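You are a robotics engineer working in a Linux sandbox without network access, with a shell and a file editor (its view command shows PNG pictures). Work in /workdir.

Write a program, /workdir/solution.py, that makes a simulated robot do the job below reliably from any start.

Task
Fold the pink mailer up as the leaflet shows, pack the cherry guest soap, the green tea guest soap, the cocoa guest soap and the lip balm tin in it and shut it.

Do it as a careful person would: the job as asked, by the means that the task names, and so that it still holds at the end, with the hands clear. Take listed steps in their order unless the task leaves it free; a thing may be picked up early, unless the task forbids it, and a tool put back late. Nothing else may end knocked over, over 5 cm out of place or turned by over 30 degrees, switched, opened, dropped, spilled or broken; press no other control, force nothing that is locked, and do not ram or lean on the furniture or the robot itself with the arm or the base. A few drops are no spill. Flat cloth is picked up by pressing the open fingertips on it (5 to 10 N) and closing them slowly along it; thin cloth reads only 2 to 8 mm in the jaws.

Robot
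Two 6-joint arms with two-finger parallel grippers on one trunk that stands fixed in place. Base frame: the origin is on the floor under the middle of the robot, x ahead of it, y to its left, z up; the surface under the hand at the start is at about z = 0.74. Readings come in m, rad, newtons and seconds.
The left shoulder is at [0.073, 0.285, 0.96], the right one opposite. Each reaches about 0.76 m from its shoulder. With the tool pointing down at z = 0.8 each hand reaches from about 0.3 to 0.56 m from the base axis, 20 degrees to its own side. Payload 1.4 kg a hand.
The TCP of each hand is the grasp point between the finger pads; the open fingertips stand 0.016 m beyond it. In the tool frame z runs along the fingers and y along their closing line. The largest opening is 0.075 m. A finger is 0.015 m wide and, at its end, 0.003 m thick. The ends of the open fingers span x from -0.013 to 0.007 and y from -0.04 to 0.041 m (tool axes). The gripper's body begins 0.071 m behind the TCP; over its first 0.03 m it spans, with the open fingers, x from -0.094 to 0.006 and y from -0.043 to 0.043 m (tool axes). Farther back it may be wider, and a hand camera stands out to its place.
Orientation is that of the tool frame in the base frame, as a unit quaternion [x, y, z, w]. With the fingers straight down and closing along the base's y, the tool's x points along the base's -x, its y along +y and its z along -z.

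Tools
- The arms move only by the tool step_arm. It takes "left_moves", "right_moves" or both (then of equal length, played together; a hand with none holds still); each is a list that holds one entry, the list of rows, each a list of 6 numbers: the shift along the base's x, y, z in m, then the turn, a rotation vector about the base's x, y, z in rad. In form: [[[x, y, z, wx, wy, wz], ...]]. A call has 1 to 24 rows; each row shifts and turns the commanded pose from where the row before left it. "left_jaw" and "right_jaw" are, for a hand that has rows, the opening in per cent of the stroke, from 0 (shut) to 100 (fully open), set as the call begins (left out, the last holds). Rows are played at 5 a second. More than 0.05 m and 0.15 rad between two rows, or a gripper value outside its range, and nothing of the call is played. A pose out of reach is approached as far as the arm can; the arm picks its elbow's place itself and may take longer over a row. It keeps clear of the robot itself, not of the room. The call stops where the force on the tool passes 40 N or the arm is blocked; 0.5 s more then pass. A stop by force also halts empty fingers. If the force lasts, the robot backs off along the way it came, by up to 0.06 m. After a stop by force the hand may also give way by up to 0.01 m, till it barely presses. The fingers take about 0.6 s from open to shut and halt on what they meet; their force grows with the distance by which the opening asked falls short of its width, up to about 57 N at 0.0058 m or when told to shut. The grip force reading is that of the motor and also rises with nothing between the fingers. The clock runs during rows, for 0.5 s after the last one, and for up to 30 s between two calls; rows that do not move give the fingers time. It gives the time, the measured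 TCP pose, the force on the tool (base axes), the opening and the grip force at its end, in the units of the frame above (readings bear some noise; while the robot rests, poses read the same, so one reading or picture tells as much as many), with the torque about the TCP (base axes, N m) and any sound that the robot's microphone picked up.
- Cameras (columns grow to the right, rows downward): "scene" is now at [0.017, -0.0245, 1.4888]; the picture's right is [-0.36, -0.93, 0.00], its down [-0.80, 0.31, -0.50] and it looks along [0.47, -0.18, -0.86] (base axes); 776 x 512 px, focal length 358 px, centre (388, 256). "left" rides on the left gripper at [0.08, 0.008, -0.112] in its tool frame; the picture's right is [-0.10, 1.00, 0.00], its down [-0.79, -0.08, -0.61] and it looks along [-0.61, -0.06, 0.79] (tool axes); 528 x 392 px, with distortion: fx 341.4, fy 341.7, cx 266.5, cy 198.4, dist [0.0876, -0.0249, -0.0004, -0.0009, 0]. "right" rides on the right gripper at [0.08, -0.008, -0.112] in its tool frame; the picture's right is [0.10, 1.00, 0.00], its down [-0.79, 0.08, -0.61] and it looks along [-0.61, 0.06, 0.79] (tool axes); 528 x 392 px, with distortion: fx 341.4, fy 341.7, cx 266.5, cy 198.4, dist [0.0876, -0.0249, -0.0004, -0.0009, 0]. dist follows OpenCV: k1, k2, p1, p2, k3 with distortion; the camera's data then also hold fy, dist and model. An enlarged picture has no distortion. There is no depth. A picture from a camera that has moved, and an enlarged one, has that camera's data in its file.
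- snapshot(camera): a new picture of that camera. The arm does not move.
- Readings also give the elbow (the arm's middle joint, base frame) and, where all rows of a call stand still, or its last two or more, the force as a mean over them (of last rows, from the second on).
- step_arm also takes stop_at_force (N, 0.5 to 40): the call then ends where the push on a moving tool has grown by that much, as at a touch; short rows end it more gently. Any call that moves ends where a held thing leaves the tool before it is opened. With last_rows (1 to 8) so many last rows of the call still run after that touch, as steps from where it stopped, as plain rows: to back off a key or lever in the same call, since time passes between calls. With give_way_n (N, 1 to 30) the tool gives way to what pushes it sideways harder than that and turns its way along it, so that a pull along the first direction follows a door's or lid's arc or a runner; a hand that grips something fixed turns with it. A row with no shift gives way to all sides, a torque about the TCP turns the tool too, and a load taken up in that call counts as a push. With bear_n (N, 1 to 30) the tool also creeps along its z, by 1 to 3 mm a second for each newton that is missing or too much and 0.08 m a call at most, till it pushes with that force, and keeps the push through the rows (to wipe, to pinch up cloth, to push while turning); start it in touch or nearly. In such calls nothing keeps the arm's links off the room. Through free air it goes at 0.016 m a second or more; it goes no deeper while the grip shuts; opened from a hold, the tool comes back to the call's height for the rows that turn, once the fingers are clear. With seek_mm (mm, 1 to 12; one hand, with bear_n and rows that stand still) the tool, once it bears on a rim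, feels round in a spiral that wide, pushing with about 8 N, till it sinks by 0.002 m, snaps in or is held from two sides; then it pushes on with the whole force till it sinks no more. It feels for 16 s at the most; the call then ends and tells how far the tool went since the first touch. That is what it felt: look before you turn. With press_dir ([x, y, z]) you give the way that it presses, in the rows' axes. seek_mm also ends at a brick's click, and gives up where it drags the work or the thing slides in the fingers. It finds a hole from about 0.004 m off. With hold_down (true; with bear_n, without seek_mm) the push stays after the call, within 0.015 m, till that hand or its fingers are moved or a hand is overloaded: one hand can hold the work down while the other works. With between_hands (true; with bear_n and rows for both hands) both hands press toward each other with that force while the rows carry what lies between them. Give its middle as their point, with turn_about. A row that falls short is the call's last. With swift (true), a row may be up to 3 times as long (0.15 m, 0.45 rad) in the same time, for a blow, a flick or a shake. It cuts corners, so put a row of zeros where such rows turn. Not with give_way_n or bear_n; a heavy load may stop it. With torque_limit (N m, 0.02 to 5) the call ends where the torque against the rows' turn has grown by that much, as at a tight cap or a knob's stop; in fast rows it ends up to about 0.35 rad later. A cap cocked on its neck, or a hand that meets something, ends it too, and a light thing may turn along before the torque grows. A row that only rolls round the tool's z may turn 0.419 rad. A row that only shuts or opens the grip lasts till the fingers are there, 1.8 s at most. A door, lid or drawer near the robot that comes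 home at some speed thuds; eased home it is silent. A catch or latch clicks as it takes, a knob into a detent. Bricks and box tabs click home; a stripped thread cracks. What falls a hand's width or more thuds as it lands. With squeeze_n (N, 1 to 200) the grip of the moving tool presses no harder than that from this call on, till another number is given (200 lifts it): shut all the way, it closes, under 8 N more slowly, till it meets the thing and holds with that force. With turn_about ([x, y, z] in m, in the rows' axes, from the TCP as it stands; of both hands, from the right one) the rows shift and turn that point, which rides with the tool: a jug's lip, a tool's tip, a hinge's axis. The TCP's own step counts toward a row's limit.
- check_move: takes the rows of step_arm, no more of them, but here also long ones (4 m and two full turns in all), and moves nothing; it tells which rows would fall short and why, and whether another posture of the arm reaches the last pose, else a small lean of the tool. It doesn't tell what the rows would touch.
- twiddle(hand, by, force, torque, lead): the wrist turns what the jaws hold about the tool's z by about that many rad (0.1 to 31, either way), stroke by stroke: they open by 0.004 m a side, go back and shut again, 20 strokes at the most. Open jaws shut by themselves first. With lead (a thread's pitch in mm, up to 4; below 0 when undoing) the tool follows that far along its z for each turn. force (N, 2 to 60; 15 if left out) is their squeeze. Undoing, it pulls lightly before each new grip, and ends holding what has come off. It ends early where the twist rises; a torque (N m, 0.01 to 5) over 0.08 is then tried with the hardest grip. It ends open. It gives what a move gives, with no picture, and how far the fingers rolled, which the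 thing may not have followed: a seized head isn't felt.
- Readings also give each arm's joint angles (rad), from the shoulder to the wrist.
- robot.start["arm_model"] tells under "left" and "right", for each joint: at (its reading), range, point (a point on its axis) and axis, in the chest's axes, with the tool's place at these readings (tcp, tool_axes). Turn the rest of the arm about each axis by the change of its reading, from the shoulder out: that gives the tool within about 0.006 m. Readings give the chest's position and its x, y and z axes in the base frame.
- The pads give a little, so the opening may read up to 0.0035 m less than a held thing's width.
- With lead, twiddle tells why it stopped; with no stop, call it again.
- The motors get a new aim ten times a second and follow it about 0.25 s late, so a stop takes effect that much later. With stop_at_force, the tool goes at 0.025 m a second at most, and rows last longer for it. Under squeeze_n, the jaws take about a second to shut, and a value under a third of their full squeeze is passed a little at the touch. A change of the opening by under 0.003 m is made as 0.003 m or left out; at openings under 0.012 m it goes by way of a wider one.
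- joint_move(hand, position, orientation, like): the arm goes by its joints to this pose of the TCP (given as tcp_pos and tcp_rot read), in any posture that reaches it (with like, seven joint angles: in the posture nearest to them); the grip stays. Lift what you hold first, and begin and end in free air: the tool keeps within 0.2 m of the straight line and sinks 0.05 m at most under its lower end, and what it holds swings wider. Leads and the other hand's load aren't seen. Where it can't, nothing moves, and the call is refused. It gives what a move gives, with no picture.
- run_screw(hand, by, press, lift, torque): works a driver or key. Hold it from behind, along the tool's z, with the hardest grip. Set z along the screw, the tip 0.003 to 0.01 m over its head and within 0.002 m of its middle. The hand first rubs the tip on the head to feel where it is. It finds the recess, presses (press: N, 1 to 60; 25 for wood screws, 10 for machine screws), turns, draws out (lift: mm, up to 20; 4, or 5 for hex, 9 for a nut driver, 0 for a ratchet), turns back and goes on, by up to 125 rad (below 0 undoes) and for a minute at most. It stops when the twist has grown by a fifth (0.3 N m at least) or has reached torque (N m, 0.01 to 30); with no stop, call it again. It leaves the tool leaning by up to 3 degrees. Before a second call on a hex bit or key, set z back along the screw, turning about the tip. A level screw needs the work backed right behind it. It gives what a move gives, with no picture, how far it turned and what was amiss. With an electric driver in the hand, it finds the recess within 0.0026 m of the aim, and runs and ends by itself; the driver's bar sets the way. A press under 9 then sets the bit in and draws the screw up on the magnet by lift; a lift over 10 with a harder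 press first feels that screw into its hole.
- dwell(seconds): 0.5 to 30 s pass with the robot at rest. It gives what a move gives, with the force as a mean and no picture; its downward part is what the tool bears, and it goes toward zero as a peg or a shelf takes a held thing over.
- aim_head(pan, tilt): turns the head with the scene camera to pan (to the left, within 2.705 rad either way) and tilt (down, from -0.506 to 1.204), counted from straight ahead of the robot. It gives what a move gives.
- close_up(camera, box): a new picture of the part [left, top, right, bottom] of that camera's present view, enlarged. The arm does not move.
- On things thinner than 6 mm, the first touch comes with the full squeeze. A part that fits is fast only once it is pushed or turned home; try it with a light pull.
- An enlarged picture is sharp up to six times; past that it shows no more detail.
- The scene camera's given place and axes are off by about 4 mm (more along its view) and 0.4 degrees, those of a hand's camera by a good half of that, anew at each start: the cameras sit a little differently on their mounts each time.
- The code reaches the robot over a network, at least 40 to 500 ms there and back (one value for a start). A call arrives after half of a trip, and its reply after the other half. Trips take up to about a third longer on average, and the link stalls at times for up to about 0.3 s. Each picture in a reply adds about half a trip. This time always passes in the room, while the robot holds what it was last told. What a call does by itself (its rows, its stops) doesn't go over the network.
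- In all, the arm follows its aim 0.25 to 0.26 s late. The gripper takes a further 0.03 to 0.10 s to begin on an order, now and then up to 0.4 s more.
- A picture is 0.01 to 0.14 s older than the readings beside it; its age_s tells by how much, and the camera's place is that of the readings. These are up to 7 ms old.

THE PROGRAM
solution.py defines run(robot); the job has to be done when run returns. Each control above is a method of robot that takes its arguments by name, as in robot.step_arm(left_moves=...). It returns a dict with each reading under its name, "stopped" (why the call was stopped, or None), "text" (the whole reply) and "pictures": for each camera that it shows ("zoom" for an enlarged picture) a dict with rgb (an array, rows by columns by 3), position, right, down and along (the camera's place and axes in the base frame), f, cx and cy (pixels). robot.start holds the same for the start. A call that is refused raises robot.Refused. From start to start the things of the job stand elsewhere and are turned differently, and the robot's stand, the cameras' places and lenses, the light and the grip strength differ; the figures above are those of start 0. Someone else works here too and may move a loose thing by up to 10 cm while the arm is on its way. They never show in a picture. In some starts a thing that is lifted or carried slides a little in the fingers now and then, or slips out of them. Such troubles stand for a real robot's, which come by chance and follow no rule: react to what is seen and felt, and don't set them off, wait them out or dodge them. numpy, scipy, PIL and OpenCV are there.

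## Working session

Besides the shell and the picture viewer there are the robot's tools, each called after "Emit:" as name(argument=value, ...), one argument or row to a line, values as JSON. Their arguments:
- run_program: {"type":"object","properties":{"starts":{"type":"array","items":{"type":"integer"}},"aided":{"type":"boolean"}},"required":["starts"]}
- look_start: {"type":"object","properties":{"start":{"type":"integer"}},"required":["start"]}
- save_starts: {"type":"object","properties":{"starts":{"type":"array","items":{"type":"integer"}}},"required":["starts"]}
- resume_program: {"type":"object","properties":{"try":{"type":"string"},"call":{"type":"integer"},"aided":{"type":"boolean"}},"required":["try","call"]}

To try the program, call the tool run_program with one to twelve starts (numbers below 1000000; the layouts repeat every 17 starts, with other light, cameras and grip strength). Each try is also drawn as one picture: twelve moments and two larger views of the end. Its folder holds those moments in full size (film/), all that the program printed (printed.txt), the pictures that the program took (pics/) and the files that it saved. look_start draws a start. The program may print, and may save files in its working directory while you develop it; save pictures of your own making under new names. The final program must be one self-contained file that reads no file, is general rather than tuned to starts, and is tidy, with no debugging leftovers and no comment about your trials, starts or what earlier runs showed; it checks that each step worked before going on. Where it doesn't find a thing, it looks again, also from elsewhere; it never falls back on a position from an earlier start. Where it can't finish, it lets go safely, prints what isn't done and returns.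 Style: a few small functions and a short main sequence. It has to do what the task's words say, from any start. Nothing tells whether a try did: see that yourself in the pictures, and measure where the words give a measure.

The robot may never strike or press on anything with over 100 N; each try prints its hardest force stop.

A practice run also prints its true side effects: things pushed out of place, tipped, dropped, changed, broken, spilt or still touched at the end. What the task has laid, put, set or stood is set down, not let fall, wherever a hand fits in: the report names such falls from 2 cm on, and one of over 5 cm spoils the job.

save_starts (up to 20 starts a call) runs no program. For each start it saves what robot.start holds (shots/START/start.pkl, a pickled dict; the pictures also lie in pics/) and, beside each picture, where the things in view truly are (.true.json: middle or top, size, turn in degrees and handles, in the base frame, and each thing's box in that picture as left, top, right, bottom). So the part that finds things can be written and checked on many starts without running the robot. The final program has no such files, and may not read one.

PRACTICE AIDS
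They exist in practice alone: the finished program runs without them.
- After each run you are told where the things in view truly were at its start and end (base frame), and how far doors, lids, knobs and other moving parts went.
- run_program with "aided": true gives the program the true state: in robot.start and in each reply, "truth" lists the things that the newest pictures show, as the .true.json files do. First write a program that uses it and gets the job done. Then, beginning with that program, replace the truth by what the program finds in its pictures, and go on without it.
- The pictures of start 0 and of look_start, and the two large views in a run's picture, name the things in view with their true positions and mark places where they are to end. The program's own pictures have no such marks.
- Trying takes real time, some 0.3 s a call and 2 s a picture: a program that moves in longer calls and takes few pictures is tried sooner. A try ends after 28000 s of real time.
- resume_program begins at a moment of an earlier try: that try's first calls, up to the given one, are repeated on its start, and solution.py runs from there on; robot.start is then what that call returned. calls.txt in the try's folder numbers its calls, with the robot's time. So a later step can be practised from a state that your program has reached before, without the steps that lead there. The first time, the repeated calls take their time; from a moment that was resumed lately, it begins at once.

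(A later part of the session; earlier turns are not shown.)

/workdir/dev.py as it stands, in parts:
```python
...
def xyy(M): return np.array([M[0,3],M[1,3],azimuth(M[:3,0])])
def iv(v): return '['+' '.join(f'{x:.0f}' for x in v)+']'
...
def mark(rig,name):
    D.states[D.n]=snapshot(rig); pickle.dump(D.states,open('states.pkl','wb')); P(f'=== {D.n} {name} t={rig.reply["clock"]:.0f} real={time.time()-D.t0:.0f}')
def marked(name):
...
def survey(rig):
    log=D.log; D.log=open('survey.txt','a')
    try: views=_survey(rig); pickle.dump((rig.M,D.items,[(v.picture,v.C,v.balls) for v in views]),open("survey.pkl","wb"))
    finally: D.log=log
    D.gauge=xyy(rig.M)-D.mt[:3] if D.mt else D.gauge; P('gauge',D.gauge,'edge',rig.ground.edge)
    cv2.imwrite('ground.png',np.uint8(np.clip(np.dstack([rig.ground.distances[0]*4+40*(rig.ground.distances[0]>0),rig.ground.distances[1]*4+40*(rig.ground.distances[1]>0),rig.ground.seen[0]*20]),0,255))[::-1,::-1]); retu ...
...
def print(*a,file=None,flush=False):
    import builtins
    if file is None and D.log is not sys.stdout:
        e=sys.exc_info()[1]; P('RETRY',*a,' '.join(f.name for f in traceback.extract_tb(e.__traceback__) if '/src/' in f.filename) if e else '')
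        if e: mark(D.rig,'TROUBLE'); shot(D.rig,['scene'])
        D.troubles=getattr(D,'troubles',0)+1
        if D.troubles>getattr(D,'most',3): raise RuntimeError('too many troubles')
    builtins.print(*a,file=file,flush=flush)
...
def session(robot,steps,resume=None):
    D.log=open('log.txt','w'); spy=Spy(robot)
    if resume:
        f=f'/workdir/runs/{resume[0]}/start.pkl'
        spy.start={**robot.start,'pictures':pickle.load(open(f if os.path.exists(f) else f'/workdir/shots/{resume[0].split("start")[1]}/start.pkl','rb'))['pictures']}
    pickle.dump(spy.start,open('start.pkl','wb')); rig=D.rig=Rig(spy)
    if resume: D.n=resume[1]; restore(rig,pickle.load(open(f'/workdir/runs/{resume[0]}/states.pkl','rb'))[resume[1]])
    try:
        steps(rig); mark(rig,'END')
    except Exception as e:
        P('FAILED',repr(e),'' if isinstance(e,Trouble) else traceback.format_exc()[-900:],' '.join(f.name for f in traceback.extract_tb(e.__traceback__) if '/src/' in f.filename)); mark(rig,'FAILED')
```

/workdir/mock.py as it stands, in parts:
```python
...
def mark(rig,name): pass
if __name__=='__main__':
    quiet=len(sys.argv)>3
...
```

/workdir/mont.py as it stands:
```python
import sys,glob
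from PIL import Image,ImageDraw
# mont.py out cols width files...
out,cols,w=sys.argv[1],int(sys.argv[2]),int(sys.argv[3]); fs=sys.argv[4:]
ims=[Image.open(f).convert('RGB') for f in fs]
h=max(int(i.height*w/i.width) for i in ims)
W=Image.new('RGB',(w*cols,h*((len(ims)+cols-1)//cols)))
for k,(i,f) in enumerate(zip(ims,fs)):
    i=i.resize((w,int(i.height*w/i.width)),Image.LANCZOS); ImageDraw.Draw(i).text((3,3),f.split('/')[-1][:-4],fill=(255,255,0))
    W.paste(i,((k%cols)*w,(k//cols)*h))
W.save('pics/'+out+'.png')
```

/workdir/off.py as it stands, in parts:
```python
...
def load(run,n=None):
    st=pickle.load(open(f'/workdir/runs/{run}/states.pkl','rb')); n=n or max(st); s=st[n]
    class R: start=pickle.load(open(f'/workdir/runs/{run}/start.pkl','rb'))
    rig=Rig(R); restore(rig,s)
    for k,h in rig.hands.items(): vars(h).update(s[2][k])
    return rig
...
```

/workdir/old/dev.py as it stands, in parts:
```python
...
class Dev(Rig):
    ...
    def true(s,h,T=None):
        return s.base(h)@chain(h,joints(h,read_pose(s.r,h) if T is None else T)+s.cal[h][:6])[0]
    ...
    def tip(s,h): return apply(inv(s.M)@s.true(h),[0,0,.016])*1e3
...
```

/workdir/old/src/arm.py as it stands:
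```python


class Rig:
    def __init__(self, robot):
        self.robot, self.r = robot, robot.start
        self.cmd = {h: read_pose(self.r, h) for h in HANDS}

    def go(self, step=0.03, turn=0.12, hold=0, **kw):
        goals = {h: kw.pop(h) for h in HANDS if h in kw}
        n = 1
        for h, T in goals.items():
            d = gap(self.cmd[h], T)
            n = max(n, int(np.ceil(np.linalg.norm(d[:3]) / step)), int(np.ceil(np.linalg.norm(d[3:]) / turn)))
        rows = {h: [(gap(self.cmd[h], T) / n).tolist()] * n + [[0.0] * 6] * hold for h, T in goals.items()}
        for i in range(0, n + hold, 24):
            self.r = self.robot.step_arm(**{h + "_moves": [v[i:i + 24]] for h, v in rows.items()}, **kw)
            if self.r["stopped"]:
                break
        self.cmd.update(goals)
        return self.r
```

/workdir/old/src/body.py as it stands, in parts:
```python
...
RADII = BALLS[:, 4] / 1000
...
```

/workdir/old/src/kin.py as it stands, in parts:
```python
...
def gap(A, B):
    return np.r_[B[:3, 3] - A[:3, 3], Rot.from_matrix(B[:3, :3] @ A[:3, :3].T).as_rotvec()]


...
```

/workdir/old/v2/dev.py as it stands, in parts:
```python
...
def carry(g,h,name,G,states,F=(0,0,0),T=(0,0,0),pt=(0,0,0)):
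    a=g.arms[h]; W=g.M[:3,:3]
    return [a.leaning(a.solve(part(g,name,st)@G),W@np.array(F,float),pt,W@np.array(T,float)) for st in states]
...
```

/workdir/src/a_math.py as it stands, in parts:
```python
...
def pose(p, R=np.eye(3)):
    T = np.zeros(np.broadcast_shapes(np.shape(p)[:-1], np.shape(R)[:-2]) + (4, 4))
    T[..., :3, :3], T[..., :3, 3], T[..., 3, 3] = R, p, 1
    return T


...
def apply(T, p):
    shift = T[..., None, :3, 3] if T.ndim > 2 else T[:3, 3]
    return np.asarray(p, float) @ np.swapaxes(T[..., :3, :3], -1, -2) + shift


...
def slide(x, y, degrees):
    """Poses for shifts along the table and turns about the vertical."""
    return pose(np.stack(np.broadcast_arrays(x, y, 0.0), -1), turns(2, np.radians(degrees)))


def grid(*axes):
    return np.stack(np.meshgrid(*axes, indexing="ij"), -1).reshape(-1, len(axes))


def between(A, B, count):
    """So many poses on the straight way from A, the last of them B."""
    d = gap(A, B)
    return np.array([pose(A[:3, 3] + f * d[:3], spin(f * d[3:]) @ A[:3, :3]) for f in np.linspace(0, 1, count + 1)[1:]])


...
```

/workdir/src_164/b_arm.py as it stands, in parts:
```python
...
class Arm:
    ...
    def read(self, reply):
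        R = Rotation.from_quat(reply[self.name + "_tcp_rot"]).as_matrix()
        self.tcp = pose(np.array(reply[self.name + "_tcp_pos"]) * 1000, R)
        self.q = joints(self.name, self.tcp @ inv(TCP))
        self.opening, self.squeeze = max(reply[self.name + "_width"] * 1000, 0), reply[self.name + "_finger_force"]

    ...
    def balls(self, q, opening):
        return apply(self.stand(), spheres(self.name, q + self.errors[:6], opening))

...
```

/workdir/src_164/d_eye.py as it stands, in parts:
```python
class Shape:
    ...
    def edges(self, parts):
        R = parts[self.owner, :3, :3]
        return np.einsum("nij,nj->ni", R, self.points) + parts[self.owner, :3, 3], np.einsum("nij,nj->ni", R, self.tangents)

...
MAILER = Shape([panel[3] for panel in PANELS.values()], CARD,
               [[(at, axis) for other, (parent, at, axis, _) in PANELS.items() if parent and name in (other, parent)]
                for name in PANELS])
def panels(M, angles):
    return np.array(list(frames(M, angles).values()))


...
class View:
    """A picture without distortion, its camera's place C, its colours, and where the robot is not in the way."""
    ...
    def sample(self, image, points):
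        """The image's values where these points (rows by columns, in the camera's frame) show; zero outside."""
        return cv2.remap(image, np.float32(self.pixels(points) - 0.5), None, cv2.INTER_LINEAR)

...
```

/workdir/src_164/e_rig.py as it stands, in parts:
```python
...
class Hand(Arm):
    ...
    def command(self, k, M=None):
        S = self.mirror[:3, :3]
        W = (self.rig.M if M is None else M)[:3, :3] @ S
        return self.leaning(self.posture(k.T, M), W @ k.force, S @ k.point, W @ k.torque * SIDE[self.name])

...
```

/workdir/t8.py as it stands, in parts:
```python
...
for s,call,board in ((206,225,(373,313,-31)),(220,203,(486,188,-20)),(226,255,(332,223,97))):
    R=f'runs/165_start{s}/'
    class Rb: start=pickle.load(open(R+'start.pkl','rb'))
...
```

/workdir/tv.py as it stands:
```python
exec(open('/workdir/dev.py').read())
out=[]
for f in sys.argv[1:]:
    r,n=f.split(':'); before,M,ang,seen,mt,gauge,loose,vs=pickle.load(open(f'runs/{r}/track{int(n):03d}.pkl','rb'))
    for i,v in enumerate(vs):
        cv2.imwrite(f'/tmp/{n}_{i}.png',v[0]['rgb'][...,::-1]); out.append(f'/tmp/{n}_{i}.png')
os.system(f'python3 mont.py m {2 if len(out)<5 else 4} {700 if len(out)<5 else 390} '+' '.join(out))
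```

```bash
cd /workdir && cat > t10.py <<'EOF'
exec(open('dev.py').read())
def load(run,call):
    R=f'runs/{run}/'
    class Rb: start=pickle.load(open(R+'start.pkl','rb'))
    rig=Rig(Rb); st=pickle.load(open(R+'states.pkl','rb'))[call]; vars(rig).update(st[0]); vars(rig.ground).update(st[1])
    for n,h in rig.hands.items(): vars(h).update(st[2][n])
    return rig,st
if __name__=='__main__':
  for s,call,goal in ((220,128,(377,-137,-2)),):
    rig,st=load(f'165_start{s}',call)
    items=pickle.load(open(f'runs/165_start{s}/survey.pkl','rb'))[1]
    print({k:iv(v) for k,v in items.items()})
    print([ (t['name'],t.get('centre'),t.get('size'),t.get('yaw')) for t in rig.reply['truth'] if 'mailer' not in t['name']])
    h=rig.hands['left']; G=pose(TABLE*Z)@slide(*goal)
    for M in [rig.M,*between(rig.M,G,6)]:
        q=h.command(carry(h,-2*Z),M); balls=h.balls(q,3)
        g=rig.ground.gap(balls)-RADII
        rim=apply(M,MAILER.edges(panels(np.eye(4),rig.angles))[0])
        gr=rig.ground.gap(rim)
        print(iv(xyy(M)),'hand',g.min().round(),g.argmin(),iv(balls[g.argmin()]),'lowest',(balls[:,2]-RADII)[~AT_TIP].min().round()-TABLE,'rim',gr.min(),iv(rim[gr.argmin()]))
    h=rig.hands['right']; print('right',iv(h.tip()[:3,3]))
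EOF
python3 t10.py; ls runs/165_start220 | head -50; ls runs/165_start220/pics | sed -n 100,140p
```

```text
{'cherry guest soap': '[439 205 757 -20 0]', 'green tea guest soap': '[533 172 757 -20 0]', 'cocoa guest soap': '[421 -450 757 0 0]', 'lip balm tin': '[521 -450 757 0 0]', 'order board': '[486 189 744 -20 0]', 'sample board': '[471 -450 744 0 0]'}
[('cherry guest soap', [0.439, 0.205, 0.757], [0.042, 0.062, 0.018], -110.0), ('green tea guest soap', [0.533, 0.172, 0.757], [0.042, 0.062, 0.018], -110.0), ('cocoa guest soap', [0.421, -0.45, 0.757], [0.042, 0.062, 0.018], -90.0), ('lip balm tin', [0.521, -0.45, 0.757], [0.038, 0.038, 0.018], -90.0)]
[452 -92 -44] hand 96.0 21 [523 80 866] lowest 68.0 rim 16.968997955322266 [574 116 744]
[439 -99 -37] hand 100.0 21 [490 81 866] lowest 68.0 rim 15.0 [541 117 744]
[427 -107 -30] hand 108.0 21 [455 79 867] lowest 68.0 rim 25.0 [508 117 744]
[414 -114 -23] hand 120.0 21 [420 74 867] lowest 68.0 rim 35.0 [474 115 744]
[402 -122 -16] hand 130.0 21 [385 67 868] lowest 68.0 rim 45.0 [377 -359 740]
[389 -129 -9] hand 143.0 21 [350 57 868] lowest 68.0 rim 35.0 [380 -365 740]
[377 -137 -2] hand 167.0 21 [316 44 868] lowest 67.0 rim 35.0 [376 -372 740]
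right [424 -214 965]
calls.txt
film
film.png
ground.png
log.txt
pics
printed.txt
solution.py
start.pkl
states.pkl
survey.pkl
survey.txt
track055.pkl
track058.pkl
track068.pkl
track072.pkl
track078.pkl
track096.pkl
track099.pkl
track110.pkl
track126.pkl
track134.pkl
track137.pkl
track144.pkl
track150.pkl
track154.pkl
track164.pkl
track169.pkl
track172.pkl
track175.pkl
track181.pkl
track186.pkl
track190.pkl
track197.pkl
track203.pkl
track206.pkl
track217.pkl
track243.pkl
track246.pkl
track257.pkl
track289.pkl
track302.pkl
track321.pkl
track344.pkl
track366.pkl
track378.pkl
track384.pkl
track391.pkl
track400.pkl
track406.pkl
163_zoom.png
166_zoom.json
166_zoom.png
167_zoom.json
167_zoom.png
174_zoom.json
174_zoom.png
175_zoom.json
175_zoom.png
181_zoom.json
181_zoom.png
182_zoom.json
182_zoom.png
186_zoom.json
186_zoom.png
187_zoom.json
187_zoom.png
196_zoom.json
196_zoom.png
197_zoom.json
197_zoom.png
202_zoom.json
202_zoom.png
203_zoom.json
203_zoom.png
205_zoom.json
205_zoom.png
206_zoom.json
206_zoom.png
208_zoom.json
208_zoom.png
209_zoom.json
209_zoom.png
215_zoom.json
215_zoom.png
216_zoom.json
216_zoom.png
220_zoom.json
220_zoom.png
221_zoom.json
221_zoom.png
```

```bash
cd /workdir && python3 tv.py 165_start220:96 165_start220:110 165_start220:126 165_start220:134
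```

```text
(no output)
```

View /workdir/pics/m.png

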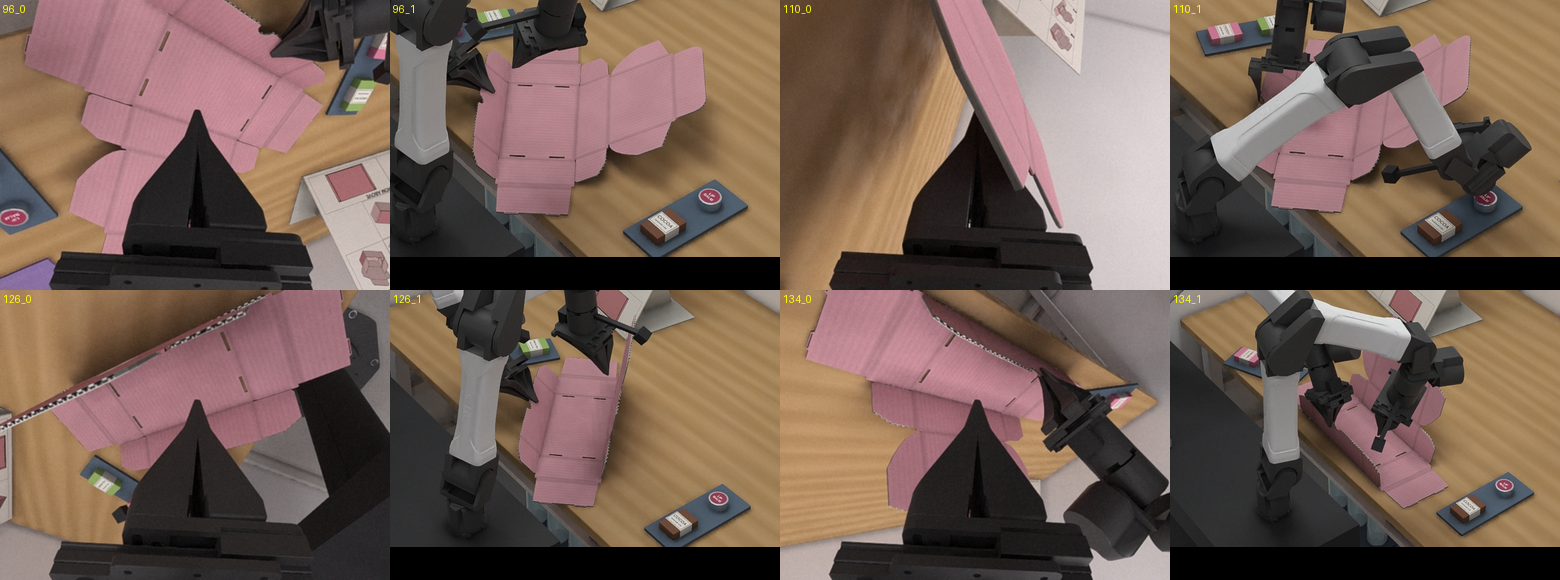

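```bash
cd /workdir && cat > t11.py <<'EOF'
exec(open('t10.py').read().split("if __name__")[0])
import json
ims=[]
for s in map(int,sys.argv[1:]):
    R=f'runs/165_start{s}/'
    sts=pickle.load(open(R+'states.pkl','rb')); call=sorted(sts)[1]
    rig,st=load(f'165_start{s}',call)
    M,items,vs=pickle.load(open(R+'survey.pkl','rb'))
    g=rig.ground; k=6
    im=np.dstack([np.where(g.distances[0]<0,60,230),np.where(g.distances[1]<0,60,230),np.clip(g.bare[0]/np.maximum(g.seen[0],1)*255,0,255)]).astype(np.uint8)
    im=cv2.resize(im,None,fx=k,fy=k,interpolation=cv2.INTER_NEAREST)
    def px(p): return np.int32(np.c_[(p[:,1]+900)/10*k+k/2,p[:,0]/10*k+k/2])
    for n,v in items.items():
        if 'board' in n:
            B=pose([v[0]+st[3][0],v[1]+st[3][1],TABLE],rot(Z,v[3]))
            cv2.polylines(im,[px(apply(B,[(-100,-40,0),(100,-40,0),(100,40,0),(-100,40,0)]))],True,(0,0,0),1)
    for p in apply(M,MAILER.edges(panels(np.eye(4),{}))[0])[::3]: cv2.circle(im,tuple(map(int,px(p[None])[0])),1,(0,0,200))
    im=im[::-1,::-1][110:600]
    cv2.imwrite(f'/tmp/g{s}.png',im); ims.append(f'/tmp/g{s}.png')
os.system('python3 mont.py m 2 780 '+' '.join(ims))
EOF
python3 t11.py 220 206 209 226; grep -h -A12 '"order board"' shots/100/pics/*scene.true.json | tr -d ' \n' | head -c 600; cat src/d_eye.py
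```

```text
class Shape:
    """A thing made of flat convex parts: their planes, which of these show its colour, and points along their edges."""

    def __init__(self, outlines, height, creases=None):
        self.planes, self.coloured, rows = [], [], []
        for k, outline in enumerate(outlines):
            planes = prism(outline, 0, height, 0.2)
            folds = [(abs(planes @ [*at, 0, 1]) < 2) & (abs(planes[:, :3] @ axis) < 0.01)
                     for at, axis in creases[k]] if creases else [True]
            self.planes.append(planes)
            self.coloured.append(np.any(folds, 0) | (planes[:, 2] != 0))
            corners = hull(outline, 0.2)
            for a, b in zip(corners, np.roll(corners, -1, 0)):
                count = int(norm(b - a) / (7 if creases else 3)) + 1
                rows += [(k, *a + (b - a) * (i + 0.5) / count, z, *unit(b - a), 0) for i in range(count) for z in (0, height)]
        rows = np.array(rows)
        self.owner, self.points, self.tangents = rows[:, 0].astype(int), rows[:, 1:4], rows[:, 4:]

    def edges(self, parts):
        R = parts[self.owner, :3, :3]
        return np.einsum("nij,nj->ni", R, self.points) + parts[self.owner, :3, 3], np.einsum("nij,nj->ni", R, self.tangents)

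    def cast(self, parts, rays):
        """For rays from the origin: how many times their length they go to meet the thing, and whether it shows its colour."""
        depth, coloured = np.full(len(rays), np.inf), np.zeros(len(rays), bool)
        for planes, faces, T in zip(self.planes, self.coloured, parts):
            planes = np.float32(planes @ inv(T))
            slope = planes[:, :3] @ np.float32(rays.T) + 1e-9
            t = -planes[:, 3:] / slope
            entry = np.where(slope < 0, t, 0)
            near = entry.max(0)
            hit = (near < np.where(slope > 0, t, np.inf).min(0)) & (near < depth)
            depth[hit], coloured[hit] = near[hit], faces[entry[:, hit].argmax(0)]
        return depth, coloured


MAILER = Shape([panel[3] for panel in PANELS.values()], CARD,
               [[(at, axis) for other, (parent, at, axis, _) in PANELS.items() if parent and name in (other, parent)]
                for name in PANELS])


def panels(M, angles):
    return np.array(list(frames(M, angles).values()))


def camera_pose(picture):
    u, _, vt = np.linalg.svd(np.array([picture["right"], picture["down"], picture["along"]], float).T)
    return pose(np.array(picture["position"]) * 1000, u @ vt)


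class View:
    """A picture without distortion, its camera's place C, its colours, and where the robot is not in the way."""

    def __init__(self, picture, C, balls):
        self.picture, self.C, self.balls = picture, C, balls
        self.f, self.centre = picture["f"], np.array([picture["cx"], picture["cy"]])
        logs = np.log(cv2.GaussianBlur(np.float32(picture["rgb"]), (0, 0), 0.8) + 10)
        red, blue = logs[..., 0] - logs[..., 1], logs[..., 2] - logs[..., 1]
        wood = (red > 0.08) & (red < 0.45) & (blue < -0.2) & (red + blue > -0.3)
        usual = np.median(np.r_[np.c_[red[wood], blue[wood], logs[..., 1][wood]][::17], [(0.21, -0.35, 5)]], 0)
        self.red, self.blue, self.light = red - float(usual[0] - 0.21), blue - float(usual[1] + 0.35), logs[..., 1] - float(usual[2])
        self.red[(picture["rgb"][..., 0] > 248) & (usual[2] > 5.32)] = 0.25
        self.pink = ramp(self.red + self.blue, -0.05, 0.29) * ramp(self.red - self.blue, -0.05, 0.05)
        self.wood = np.float32((abs(self.red - 0.23) < 0.12) & (self.blue < -0.23) & (abs(self.red + self.blue + 0.14) < 0.13))
        dark = np.uint8((self.light < -0.45) & (self.red < 0.16) & (self.red + self.blue < 0.15))
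        size = int(np.clip(4 * self.f * C[2, 2] / (TABLE - C[2, 3]), 0, 60)) + 3
        dark, hidden = cv2.morphologyEx(dark, cv2.MORPH_OPEN, np.ones((size, size))), np.zeros_like(dark)
        for centre, radius in zip(apply(inv(C), balls[:, :3]), balls[:, 3]):
            if centre[2] > radius + 0.5 * norm(centre[:2]):
                cv2.circle(hidden, np.int32(self.pixels(centre)), int(self.f * radius * norm(centre) / centre[2] ** 2), 1, -1)
        self.free, self.clear = (np.float32(1 - cv2.dilate(mask, np.ones((7, 7)))) for mask in (hidden, hidden | dark))
        self.pinkness = (2 * self.pink - 1) * self.clear

    def pixels(self, points):
        return points[..., :2] / np.maximum(points[..., 2:], 1) * self.f + self.centre

    def sample(self, image, points):
        """The image's values where these points (rows by columns, in the camera's frame) show; zero outside."""
        return cv2.remap(image, np.float32(self.pixels(points) - 0.5), None, cv2.INTER_LINEAR)

    def cover(self, M, angles):
        """The part of the picture that the mailer covers."""
        mask = np.zeros(self.pink.shape, np.uint8)
        for name, T in frames(inv(self.C) @ M, angles).items():
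            corners = apply(T, [(*corner, CARD / 2) for corner in PANELS[name][3]])
            if corners[:, 2].min() > 20:
                cv2.fillPoly(mask, [np.int32(self.pixels(corners))], 1)
        return mask

    def match(self, shape, image, parts, reach):
        """Looks for the edges of the thing's colour near where they should be, with the parts given in the camera's frame.
        Returns the edge points found, the planes of sight through their finds, and how many should have been seen."""
        points, along = shape.edges(parts)
        mask = self.clear if shape is MAILER else self.free
        seen = np.flatnonzero(self.sample(mask, points[None])[0] > 0.99)
        across = unit(np.cross(points[seen], along[seen]))
        (near, left), (far, right) = (shape.cast(parts, points[seen] + s * across) for s in (-0.4, 0.4))
        keep = (left != right) & (np.minimum(near, far) > 1 - 5 / norm(points[seen]))
        seen, across = seen[keep], (across * np.where(left, 1, -1)[:, None])[keep]
        if len(seen) < 10:
            return seen[:0], across[:0], 0
        s = np.arange(-30, 31) * max(reach / 20, 0.5 * np.median(points[seen, 2]) / self.f, 0.3)
        line = points[seen, None] + across[:, None] * s[:, None]
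        values, clear, s = self.sample(image, line), self.sample(mask, line) > 0.99, s[3:-3]
        fall = (values[:, :-6] - values[:, 6:]) * (clear[:, :-6] & clear[:, 6:])
        best = np.argmax(fall * np.exp(-0.5 * (s / reach) ** 2), 1)
        peak = fall[np.arange(len(best)), best]
        weight = np.maximum(fall - 0.5 * peak[:, None], 1e-9) * (abs(np.arange(len(s)) - best[:, None]) < 6)
        offset = weight @ s / weight.sum(1)
        good = (peak > 0.4) & (abs(offset) < 2 * reach)
        sight = unit(np.cross(points[seen] + across * offset[:, None], along[seen]))
        return seen[good], sight[good], len(seen)


def fit(shape, views, images, place, spread, reaches):
    """The numbers x for which the thing's parts, at place(x), lie on the edges in the pictures; x is expected within spread.
    Also returns the covariance of x, how many edge points fit, and their share of those that should be seen."""
    x, spread = np.zeros(len(spread)), np.array(spread, float)
    for reach in reaches:
        found = [view.match(shape, image, inv(view.C) @ place(x), reach) for view, image in zip(views, images)]

        def misfit(x):
            points = shape.edges(place(x))[0]
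            return np.concatenate([(apply(inv(view.C), points[k]) * sight).sum(1) for view, (k, sight, _) in zip(views, found)])

        r, step = misfit(x), 0 * x
        J = np.array([(misfit(x + d) - r) / d.sum() for d in np.diag(spread / 1000)]).T
        for softness in (2, 1, 0.5, 0.35, 0.3):
            weighted = J.T / (1 + ((r + J @ step) / (reach * softness)) ** 2) / reach ** 2
            covariance = np.linalg.inv(weighted @ J + np.diag(spread ** -2))
            step = -covariance @ (weighted @ r + x / spread ** 2)
        x += step
    count = (abs(r + J @ step) < 0.75 * reaches[-1]).sum()
    return x, covariance, count, count / max(sum(f[2] for f in found), 1)


def seek(score, M, reach, turn, step, turn_step):
    """The place along the table near M with the best score, by grids that grow finer."""
    for _ in range(3):
        shifts = np.arange(-(reach // step), reach // step + 1) * step
        places = M @ slide(*grid(shifts, shifts, np.arange(-(turn // turn_step), turn // turn_step + 1) * turn_step).T)
        scores = np.concatenate([score(np.float32(places[i:i + 2000])) for i in range(0, len(places), 2000)])
        M, reach, turn, step, turn_step = places[scores.argmax()], step, min(turn, turn_step), step / 2.5, turn_step / 2.5
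    return M, scores.max()


def seek_mailer(views, M, angles, reach, turn):
    """The place near M where the mailer covers what is pink and leaves the wood around it bare."""
    marks = []
    for view in views:
        rays = apply(inv(view.C) @ M, grid(np.arange(-190, 380, 22), np.arange(-286, 287, 22), [0]))
        depth = MAILER.cast(inv(view.C) @ panels(M, angles), rays)[0]
        marks.append((apply(inv(M) @ view.C, rays * np.minimum(depth, 1)[:, None]), np.where(depth < 2, 1, -1),
                      (np.float32(view.pink > 0.7) * (view.red < 0.5) - view.wood) * view.clear))
    return seek(lambda places: sum(view.sample(image, apply(inv(view.C) @ places, points)) @ signs
                                   for view, (points, signs, image) in zip(views, marks)), M, reach, turn, 25, 10)
```

View /workdir/pics/m.png

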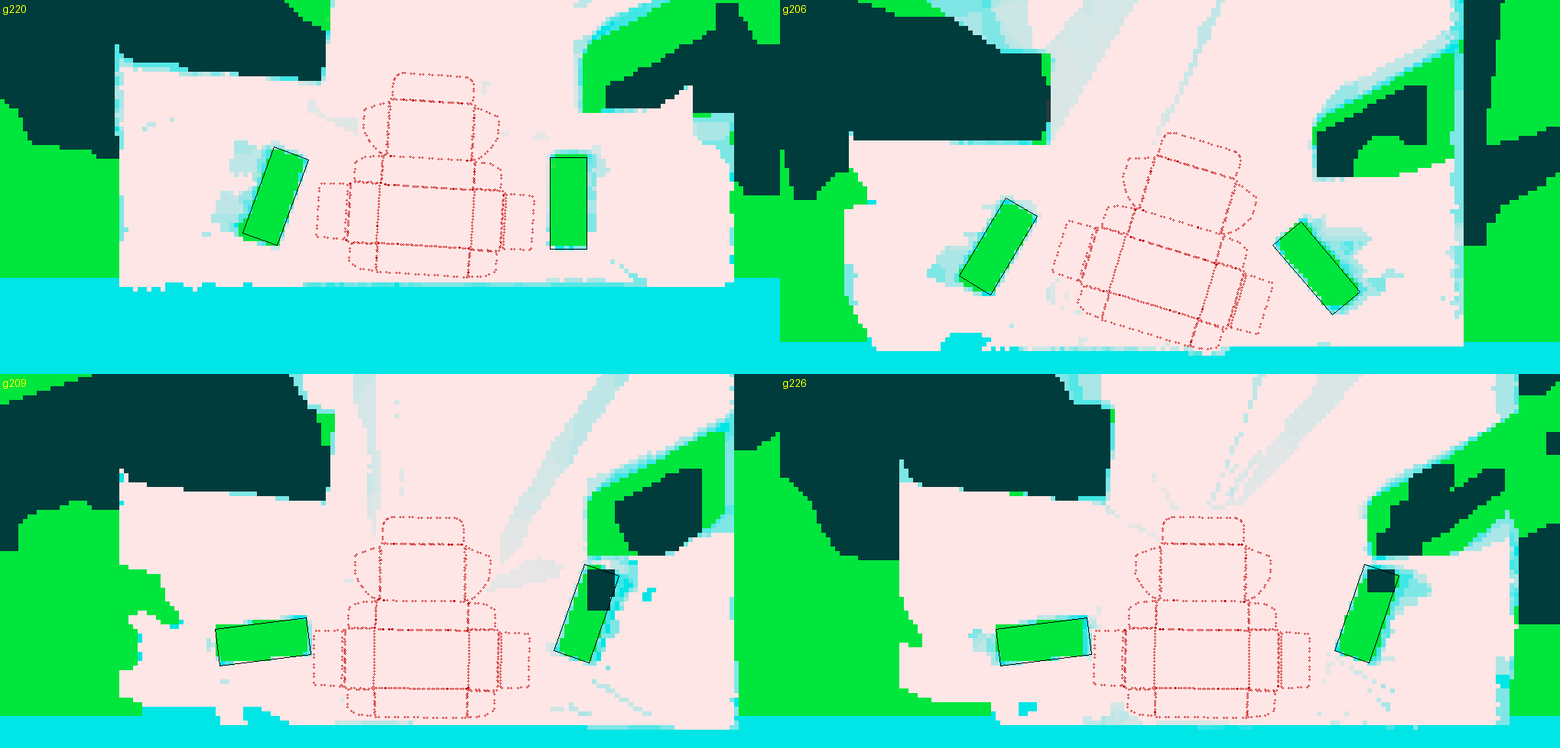

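```bash
cd /workdir && grep -h "board" runs/165_start220/printed.txt | head; python3 - <<'EOF'
import pickle,glob,json
for f in sorted(glob.glob('/workdir/shots/100/pics/*.true.json')):
    for t in json.load(open(f)):
        if isinstance(t,dict) and ('board' in t['name'] or 'cloth' in t['name'] or 'leaf' in t['name']): print(f[-25:],t)
EOF
ls runs | tail -60 | tr '\n' ' '; cat src/j_goods.py
```

```text
146_start2 146_start3 146_start4 146_start5 146_start6 146_start7 146_start8 146_start9 147_start6 148_start12 149_start8 150_start6 151_start12 152_start8 153_start204 153_start205 154_start204 154_start205 155_start8 156_start8 157_start8 158_start8 159_start8 160_start8 161_start8 162_start12 162_start16 162_start19 162_start204 162_start205 162_start21 162_start24 162_start25 162_start27 162_start28 162_start32 162_start6 163_start6 164_start206 164_start207 164_start208 164_start209 164_start210 164_start211 164_start212 164_start213 164_start214 164_start215 164_start216 164_start217 165_start206 165_start209 165_start212 165_start215 165_start218 165_start219 165_start220 165_start221 165_start222 165_start226 

# The goods: their place on the box's floor, and their colour and its spread as red, blue and light of a view.
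TIN = "lip balm tin"
SLOTS = {"cherry soap": (29, 44), "green tea soap": (-21, 10), "cocoa soap": (29, -44), TIN: (-22, -52)}
COLOURS = {"cherry soap": [(0.47, 0.14, -0.1), (0.11, 0.15, 0.8)], "green tea soap": [(-0.14, -0.51, 0.1), (0.25, 0.25, 0.9)],
           "cocoa soap": [(0.34, -0.21, -0.6), (0.13, 0.1, 0.55)], TIN: [(0.85, 0.3, -0.75), (0.4, 0.28, 0.75)]}
BAND = [(0.06, -0.05, 0.3), (0.14, 0.14, 0.65)]
BOARD, THICK = 8, 18
PLAN = grid(np.arange(150, 800, 2.5), np.arange(-750, 750, 2.5), [TABLE + THICK]).reshape(260, 600, 3)
PATCH = 2.5 * grid(np.arange(-20, 21), np.arange(-20, 21), [0]).reshape(41, 41, 3)


def likeness(view, colour):
    d = sum(((image - middle) / spread) ** 2 for image, middle, spread in zip((view.red, view.blue, view.light), *colour))
    return 1 / (1 + d * d)


def average(image, *zones):
    """For each place, a sum of the image's means over zones around it, each given with its factor."""
    return cv2.filter2D(image, -1, np.float32(sum(factor * zone / zone.sum() for factor, zone in zones)))


def soap_scores(own, band, yaw):
    """How much each place, seen from above, is like the middle of a soap with its white band."""
    u, v, _ = abs(PATCH @ rot(Z, yaw)).transpose(2, 0, 1)
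    r = np.maximum(u - 31, v - 21)
    ring, ends, middle = ramp(r, 2, 5) * (r < 11), ramp(r, 1.2, -1.2) * ramp(u, 12, 15), ramp(r, 1.2, -1.2) * ramp(u, 15, 12)
    scores = average(own, (1, ends), (-1, ring)), average(band, (1, middle), (-0.7, ring), (-0.5, ends))
    return np.minimum(*scores) + 0.3 * np.maximum(*scores)


def tin_scores(own, white):
    """The same for the tin: a red disc within a bright rim."""
    r = norm(PATCH)
    rings = np.array([[average(white, (1, ramp(norm(PATCH - rot(Z, a) @ X * radius), 2.6, 0))) for a in range(0, 360, 30)]
                      for radius in (17.5, 13, 23)])
    rim = ramp(rings[0] - rings[1:].max(0), 0, 0.25).mean(0)
    return np.maximum(average(own, (1, ramp(r, 17, 15)), (-2, ramp(r, 18, 21) * (r < 27))), 0) + 1.2 * rim - 0.2


def spot(name, views, level):
    """Where the pictures show this thing best, if it lies so high above the table: the middle of its underside, and a score."""
    sums = np.zeros((3, *PLAN.shape[:2]), np.float32)
    for view in views:
        points = apply(inv(view.C), PLAN + level * Z)
        weight = view.sample(view.free, points) * (points[..., 2] > 60) * (view.f * (view.C[2, 3] - TABLE) / norm(points) ** 2) ** 2
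        white = view.light - view.red if name == TIN else likeness(view, BAND)
        sums += weight * [view.sample(image, points) for image in (likeness(view, COLOURS[name]), white, view.free)]
    images, yaws = sums[:2] / (sums[2] + 0.01), [0] if name == TIN else range(0, 180, 6)
    scores = np.array([tin_scores(*images) if name == TIN else soap_scores(*images, yaw) for yaw in yaws])
    k, i, j = np.unravel_index(scores.argmax(), scores.shape)
    return pose(PLAN[i, j] + (level - THICK) * Z, rot(Z, yaws[k])), scores.max()


def in_box(rig, T):
    return (abs((inv(rig.M) @ T)[:2, 3]) < [55, 88]).all()


def sight(rig, name, view):
    """Notes the thing's place if the view shows it: on its board, on the bare table or in the box."""
    T, score = spot(name, [view], BOARD)
    around = apply(inv(view.C) @ T, [[rot(Z, a) @ [37, 0, -4] for a in range(0, 360, 20)]])
    level = CARD if in_box(rig, T) else 0 if view.sample(view.wood, around).mean() > 0.4 else BOARD
    if level != BOARD:
        T, score = spot(name, [view], level)
    if score > 0.42:
        rig.goods[name] = T
    return score > 0.42


def find(rig, name):
    """Looks for the thing where it was seen last, then all over the table."""
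    last, tried = rig.goods[name][:3, 3], []
    for target in (last, last, *sorted(grid([330, 480], [-440, -220, 0, 220, 440], [TABLE]), key=lambda p: norm(p - last))):
        hand = rig.hands["left" if target[1] > rig.M[1, 3] / 2 else "right"]
        if sight(rig, name, view_from(hand, target, avoid=tried)):
            return
        tried = [hand.q]
    raise Trouble(f"the {name} is not found")


def pack_keys(hand, name):
    """Keys to hover before the thing, take it, lift it, hold it over its slot and lay it there; and their cost.
    The jaws close across a soap, and in the box from front to back."""
    rig = hand.rig
    yaw, pitch, way, lean = np.radians(grid(range(0, 360, 20 if name == TIN else 180), range(-20, 41, 5), (-90, 90), range(0, 25, 6)).T)
    grip = pose(5 * Z, turns(1, -pitch) @ DOWN)
    taken = Key(hand.local(rig.goods[name] @ pose(ZERO, turns(2, yaw)) @ grip), ZERO, ZERO, ZERO, 70, {})
    slot = pose([*SLOTS[name], CARD] + np.outer(18 * np.sin(lean), Z), turns(1, -lean) @ turns(2, way))
    laid = Key(hand.local(rig.M @ slot @ grip), ZERO, ZERO, ZERO, 42, {})
    cost = 4 * lean + abs(pitch - 0.1) + 0.3 * norm(hand.posture(backed(taken, 55).T) - hand.q)
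    return hand.choose([backed(taken, 55), taken, backed(taken, up=85), backed(laid, up=90), laid], cost, mates=())[::2]


def pick(hand, name, width):
    """Takes and lifts the thing after a close look; returns the key that lays it in its slot as it is held."""
    for attempt in range(4):
        hover, taken, lifted, _, laid = pack_keys(hand, name)[0]
        if attempt and norm((hand.posture(hover.T) - hand.aim) * WEIGHTS) < 0.4:
            break
        hand.travel(hand.posture(hover.T), hover.jaw)
        require(attempt < 3 and sight(hand.rig, name, look(hand.rig, hand)), f"the {name} is not where it was")
    hand.do(backed(taken, 24), keep=0.5, step=20)
    hand.do(taken, keep=1, step=10)
    hand.go(jaw=0, rest=5, squeeze_n=15)
    require(abs(hand.opening - width) < 3.5, f"the {name} is not gripped")
    laid = laid._replace(T=laid.T @ pose((inv(taken.T) @ hand.place())[:3, 3] * [1, 0, 1]), jaw=None)
    hand.fetched = hand.command(lifted), hand.command(taken)
    hand.do(lifted, keep=1)
    return laid


def pack(rig, name):
    hand, width = min(rig.hands.values(), key=lambda hand: pack_keys(hand, name)[1]), 37 if name == TIN else 41.5
    laid = pick(hand, name, width)
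    arrive(hand, backed(laid, up=90))
    for up, keep in ((35, 0.5), (10, 1)):
        require(abs(hand.opening - width) < 5, f"the {name} has slipped out")
        hand.do(backed(laid, up=up), keep=keep, step=20)
    hand.do(laid._replace(force=-2 * Z), keep=1, step=5)
    hand.go(jaw=width + 9, rest=2)
    hand.fetched, rig.goods[name] = None, rig.M @ pose([*SLOTS[name], CARD])
    hand.do(backed(laid, 35), backed(laid, 35, 70), keep=0.7)
    hand.idle = True
    if not sight(rig, name, look(rig, hand)):
        find(rig, name)
    require(in_box(rig, rig.goods[name]), f"the {name} is not in the box")


def put_back(hand):
    """Sets what the hand still carries down where it was taken."""
    above, down = hand.fetched
    if hand.opening > 30:
        hand.travel(above)
        hand.go(down, step=12)
    hand.fetched = None


def pack_goods(rig):
    for name in SLOTS:
        if name not in rig.packed:
            find(rig, name)
            if not in_box(rig, rig.goods[name]):
                pack(rig, name)
            rig.packed.append(name)
```

```bash
cd /workdir && python3 - <<'EOF'
import pickle,glob,json
st=pickle.load(open('/workdir/runs/165_start220/start.pkl','rb'))
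for t in st['truth']:
    if 'mailer' not in t['name']: print(t)
for f in sorted(glob.glob('/workdir/shots/100/pics/*.true.json')):
    j=json.load(open(f)); print(f,type(j)); 
    for t in (j if isinstance(j,list) else j.get('things',[])):
        if 'mailer' not in t['name']: print('   ',t)
EOF
cat mock.py; cat mocksum.sh
```

```text
{'name': 'cherry guest soap', 'centre': [0.439, 0.205, 0.757], 'size': [0.042, 0.062, 0.018], 'yaw': -110.0, 'tilt': 0, 'foot_top_z': [0.748, 0.766]}
{'name': 'green tea guest soap', 'centre': [0.533, 0.172, 0.757], 'size': [0.042, 0.062, 0.018], 'yaw': -110.0, 'tilt': 0, 'foot_top_z': [0.748, 0.766]}
{'name': 'cocoa guest soap', 'centre': [0.421, -0.45, 0.757], 'size': [0.042, 0.062, 0.018], 'yaw': -90.0, 'tilt': 0, 'foot_top_z': [0.748, 0.766]}
{'name': 'lip balm tin', 'centre': [0.521, -0.45, 0.757], 'size': [0.038, 0.038, 0.018], 'yaw': -90.0, 'tilt': 0, 'foot_top_z': [0.748, 0.766]}
/workdir/shots/100/pics/000_left.true.json <class 'dict'>
    {'name': 'cherry guest soap', 'centre': [0.39, 0.283, 0.757], 'size': [0.042, 0.062, 0.018], 'yaw': -99.0, 'tilt': 0, 'foot_top_z': [0.748, 0.766], 'box': [439, 61, 507, 125]}
    {'name': 'green tea guest soap', 'centre': [0.488, 0.267, 0.757], 'size': [0.042, 0.062, 0.018], 'yaw': -99.0, 'tilt': 0, 'foot_top_z': [0.748, 0.766], 'box': [415, 145, 468, 193]}
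    {'name': 'cocoa guest soap', 'centre': [0.371, -0.4, 0.757], 'size': [0.042, 0.062, 0.018], 'yaw': -90.0, 'tilt': 0, 'foot_top_z': [0.748, 0.766]}
    {'name': 'lip balm tin', 'centre': [0.471, -0.4, 0.757], 'size': [0.038, 0.038, 0.018], 'yaw': -90.0, 'tilt': 0, 'foot_top_z': [0.748, 0.766]}
/workdir/shots/100/pics/000_right.true.json <class 'dict'>
    {'name': 'cherry guest soap', 'centre': [0.39, 0.283, 0.757], 'size': [0.042, 0.062, 0.018], 'yaw': -99.0, 'tilt': 0, 'foot_top_z': [0.748, 0.766]}
    {'name': 'green tea guest soap', 'centre': [0.488, 0.267, 0.757], 'size': [0.042, 0.062, 0.018], 'yaw': -99.0, 'tilt': 0, 'foot_top_z': [0.748, 0.766], 'box': [509, 210, 536, 247]}
    {'name': 'cocoa guest soap', 'centre': [0.371, -0.4, 0.757], 'size': [0.042, 0.062, 0.018], 'yaw': -90.0, 'tilt': 0, 'foot_top_z': [0.748, 0.766], 'box': [-7, 33, 25, 107]}
    {'name': 'lip balm tin', 'centre': [0.471, -0.4, 0.757], 'size': [0.038, 0.038, 0.018], 'yaw': -90.0, 'tilt': 0, 'foot_top_z': [0.748, 0.766], 'box': [-5, 140, 42, 176]}
/workdir/shots/100/pics/000_scene.true.json <class 'dict'>
    {'name': 'cherry guest soap', 'centre': [0.39, 0.283, 0.757], 'size': [0.042, 0.062, 0.018], 'yaw': -99.0, 'tilt': 0, 'foot_top_z': [0.748, 0.766]}
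    {'name': 'green tea guest soap', 'centre': [0.488, 0.267, 0.757], 'size': [0.042, 0.062, 0.018], 'yaw': -99.0, 'tilt': 0, 'foot_top_z': [0.748, 0.766]}
    {'name': 'cocoa guest soap', 'centre': [0.371, -0.4, 0.757], 'size': [0.042, 0.062, 0.018], 'yaw': -90.0, 'tilt': 0, 'foot_top_z': [0.748, 0.766], 'box': [414, 420, 464, 464]}
    {'name': 'lip balm tin', 'centre': [0.471, -0.4, 0.757], 'size': [0.038, 0.038, 0.018], 'yaw': -90.0, 'tilt': 0, 'foot_top_z': [0.748, 0.766], 'box': [483, 402, 509, 429]}
exec(open('/workdir/dev.py').read())
from lay import L
class Mock:
    class Refused(Exception): pass
    def __init__(s,n):
        s.start=pickle.load(open(f'/workdir/shots/{n}/start.pkl','rb')); s.r=dict(s.start); s.r['stopped']=None; s.r['text']=''
        s.T={h:pose(s.r[h+'_tcp_pos'],Rotation.from_quat(s.r[h+'_tcp_rot']).as_matrix()) for h in SIDE}
    def step_arm(s,**kw):
        r=s.r=dict(s.r); k=3 if kw.get('swift') else 1; assert len({len(kw[h+'_moves'][0]) for h in SIDE if h+'_moves' in kw})==1
        for h in SIDE:
            if h+'_moves' not in kw: continue
            rows=np.array(kw[h+'_moves'][0]); assert len(rows)<=24 and norm(rows[:,:3]).max()<.05*k and norm(rows[:,3:]).max()<.15*k,rows
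            for w in rows: s.T[h]=pose(s.T[h][:3,3]+w[:3],spin(w[3:])@s.T[h][:3,:3])
            r[h+'_tcp_pos']=s.T[h][:3,3]; r[h+'_tcp_rot']=Rotation.from_matrix(s.T[h][:3,:3]).as_quat()
            if h+'_jaw' in kw: r[h+'_width']=max(kw[h+'_jaw']*.00075,.009 if 'lock' in caller() or 'close_wall' in caller() or 'clamp' in caller() else .039 if 'pick' in caller() else .002)
        r['clock']+=len(rows)*.2+.8; r['heard']='click' if 'lock' in caller() else None; return r
    def joint_move(s,**kw): P('   ! joint_move',caller()); return s.r
def world(n):
    os.makedirs('/tmp/off',exist_ok=True); os.chdir('/tmp/off')
    rig=Rig(Spy(Mock(n))); T=L[n]; t=T['pink mailer']; rig.M=pose([*np.array(t['centre'][:2])*1e3,740],rot(Z,t['yaw']+90))
    g=rig.ground; g.seen[:]=1; g.bare[:]=1; C=g.CELLS
    edge=MAILER.edges(panels(rig.M,{}))[0][:,0].min()-30; g.bare[:,C[...,0]<edge]=0
    for a,b in (('cherry guest soap','green tea guest soap'),('cocoa guest soap','lip balm tin')):
        if a in T and b in T:
            B=pose((np.array(T[a]['centre'])+T[b]['centre'])*500,rot(Z,T[a]['yaw']+90)); p=apply(inv(B),C); g.bare[0][(abs(p[...,0])<103)&(abs(p[...,1])<43)]=0
    g.bare[:,(C[...,0]>rig.M[0,3]+300)&(C[...,1]>rig.M[1,3]+230)]=0; g.settle()
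    rig.goods={k.replace(' guest',''):pose([*np.array(v['centre'][:2])*1e3,748],rot(Z,v['yaw']+YAW)) for k,v in T.items() if k.replace(' guest','') in SLOTS}
    for k in SLOTS: rig.goods.setdefault(k,pose([400,-400 if SLOTS[k][1]<0 or k==TIN else 400,748]))
    return rig
YAW=90
sight=lambda *a:True
look=lambda *a,**k:None
def track(rig,v,loose={}):
    rig.reply['clock']+=.8
    if 'stand_lid' in caller() and loose.get('back')==5: rig.angles['back']=88
    return True
_lean=Arm.leaning
def leaning(s,q,*a,**k):
    r=_lean(s,q,*a,**k)
    if q.ndim>1: return r
    if (r<LOW).any() or (r>HIGH).any(): P('   ! leaned out of range',caller(),np.degrees(np.minimum(r-LOW,HIGH-r)))
    return q
Arm.leaning=leaning
def send(s,aims,**kw):
    r=_send(s,aims,**kw)
    for h,path in aims.items():
        m=h.room(np.array(path),h.opening).min(0)
        if (m<[3,8,3,2,10]).any(): P('   ! tight',h.name,caller(),iv(m))
    return r
Rig.send=send
def mark(rig,name): pass
if __name__=='__main__':
    quiet=len(sys.argv)>3
    if quiet: Hand.choose=_choose; sweep=_sweep
    for n in map(int,sys.argv[1:]):
        rig=world(n); P('#####',n); t0=time.time()
        try:
            for h in rig.hands.values(): h.park()
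            for step in MOCK if 'MOCK' in globals() else (fold_box,pack_goods,close_box): step(rig)
        except Trouble as e: P('FAILED',e,' '.join(f.name for f in traceback.extract_tb(e.__traceback__)))
        P(f'   sim {rig.reply["clock"]:.0f} cpu {time.time()-t0:.1f}')
python3 mock.py "$@" 2>&1 | python3 -c "
import sys,re
out=[]
for l in sys.stdin:
    if l.startswith('#####'): print(' '.join(out)); out=[l.strip()[6:]+':']; drags=0
    elif 'place' in l:
        m=re.search(r'place (.) (\[.*?\]) -> (\[.*?\]) (\S+)',l); out.append(f'{m[1]}{float(m[4]):.0f}')
    elif '!' in l: out.append(re.sub(r'\s+',' ',l.strip())[2:70])
    elif 'FAILED' in l or 'Error' in l or 'File' in l: out.append(l.strip()[:200])
    elif ' sim ' in l: out.append(l.split()[1]+'s')
print(' '.join(out))
"
```

```bash
cd /workdir && cat > t12.py <<'EOF'
exec(open('t10.py').read().split("if __name__")[0])
ims=[]
for s in map(int,sys.argv[1:]):
    R=f'runs/165_start{s}/'
    sts=pickle.load(open(R+'states.pkl','rb')); call=sorted(sts)[1]; gauge=sts[call][3]
    M,items,vs=pickle.load(open(R+'survey.pkl','rb'))
    views=[View(*v) for v in vs]
    for n,v in items.items():
        if 'board' not in n: continue
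        B=pose([v[0]+gauge[0],v[1]+gauge[1],TABLE],rot(Z,v[3]))
        G=apply(B,grid(np.arange(-140,140,1.),np.arange(-80,80,1.),[0])).reshape(280,160,3)
        cnt=np.zeros((2,280,160)); st=[]
        for w in views:
            p=apply(inv(w.C),G+4*Z); clear=(w.sample(w.clear,p)>.99)&(p[...,2]>100); cnt[0]+=clear; cnt[1]+=clear&(w.sample(w.wood,p)>.7)
            im=w.sample(w.picture['rgb'],p).astype(float); im[~clear]=np.nan; st.append(im)
        im=np.nan_to_num(np.nanmedian(st,0)).astype(np.uint8)[...,::-1]
        sh=np.dstack([np.uint8(cnt[1]/np.maximum(cnt[0],1)*255)]*3)
        im=cv2.resize(np.hstack([im,sh]),None,fx=2,fy=2)
        for o in (0,320): cv2.rectangle(im,(80+o,80),(240+o,480),(0,0,255),1)
        cv2.imwrite(f'/tmp/b{s}{n[0]}.png',im); ims.append(f'/tmp/b{s}{n[0]}.png')
os.system('python3 mont.py m 4 390 '+' '.join(ims))
EOF
python3 t12.py 220 206 209 226 2>&1 | grep -v Warn
```

```text
  im=np.nan_to_num(np.nanmedian(st,0)).astype(np.uint8)[...,::-1]
```

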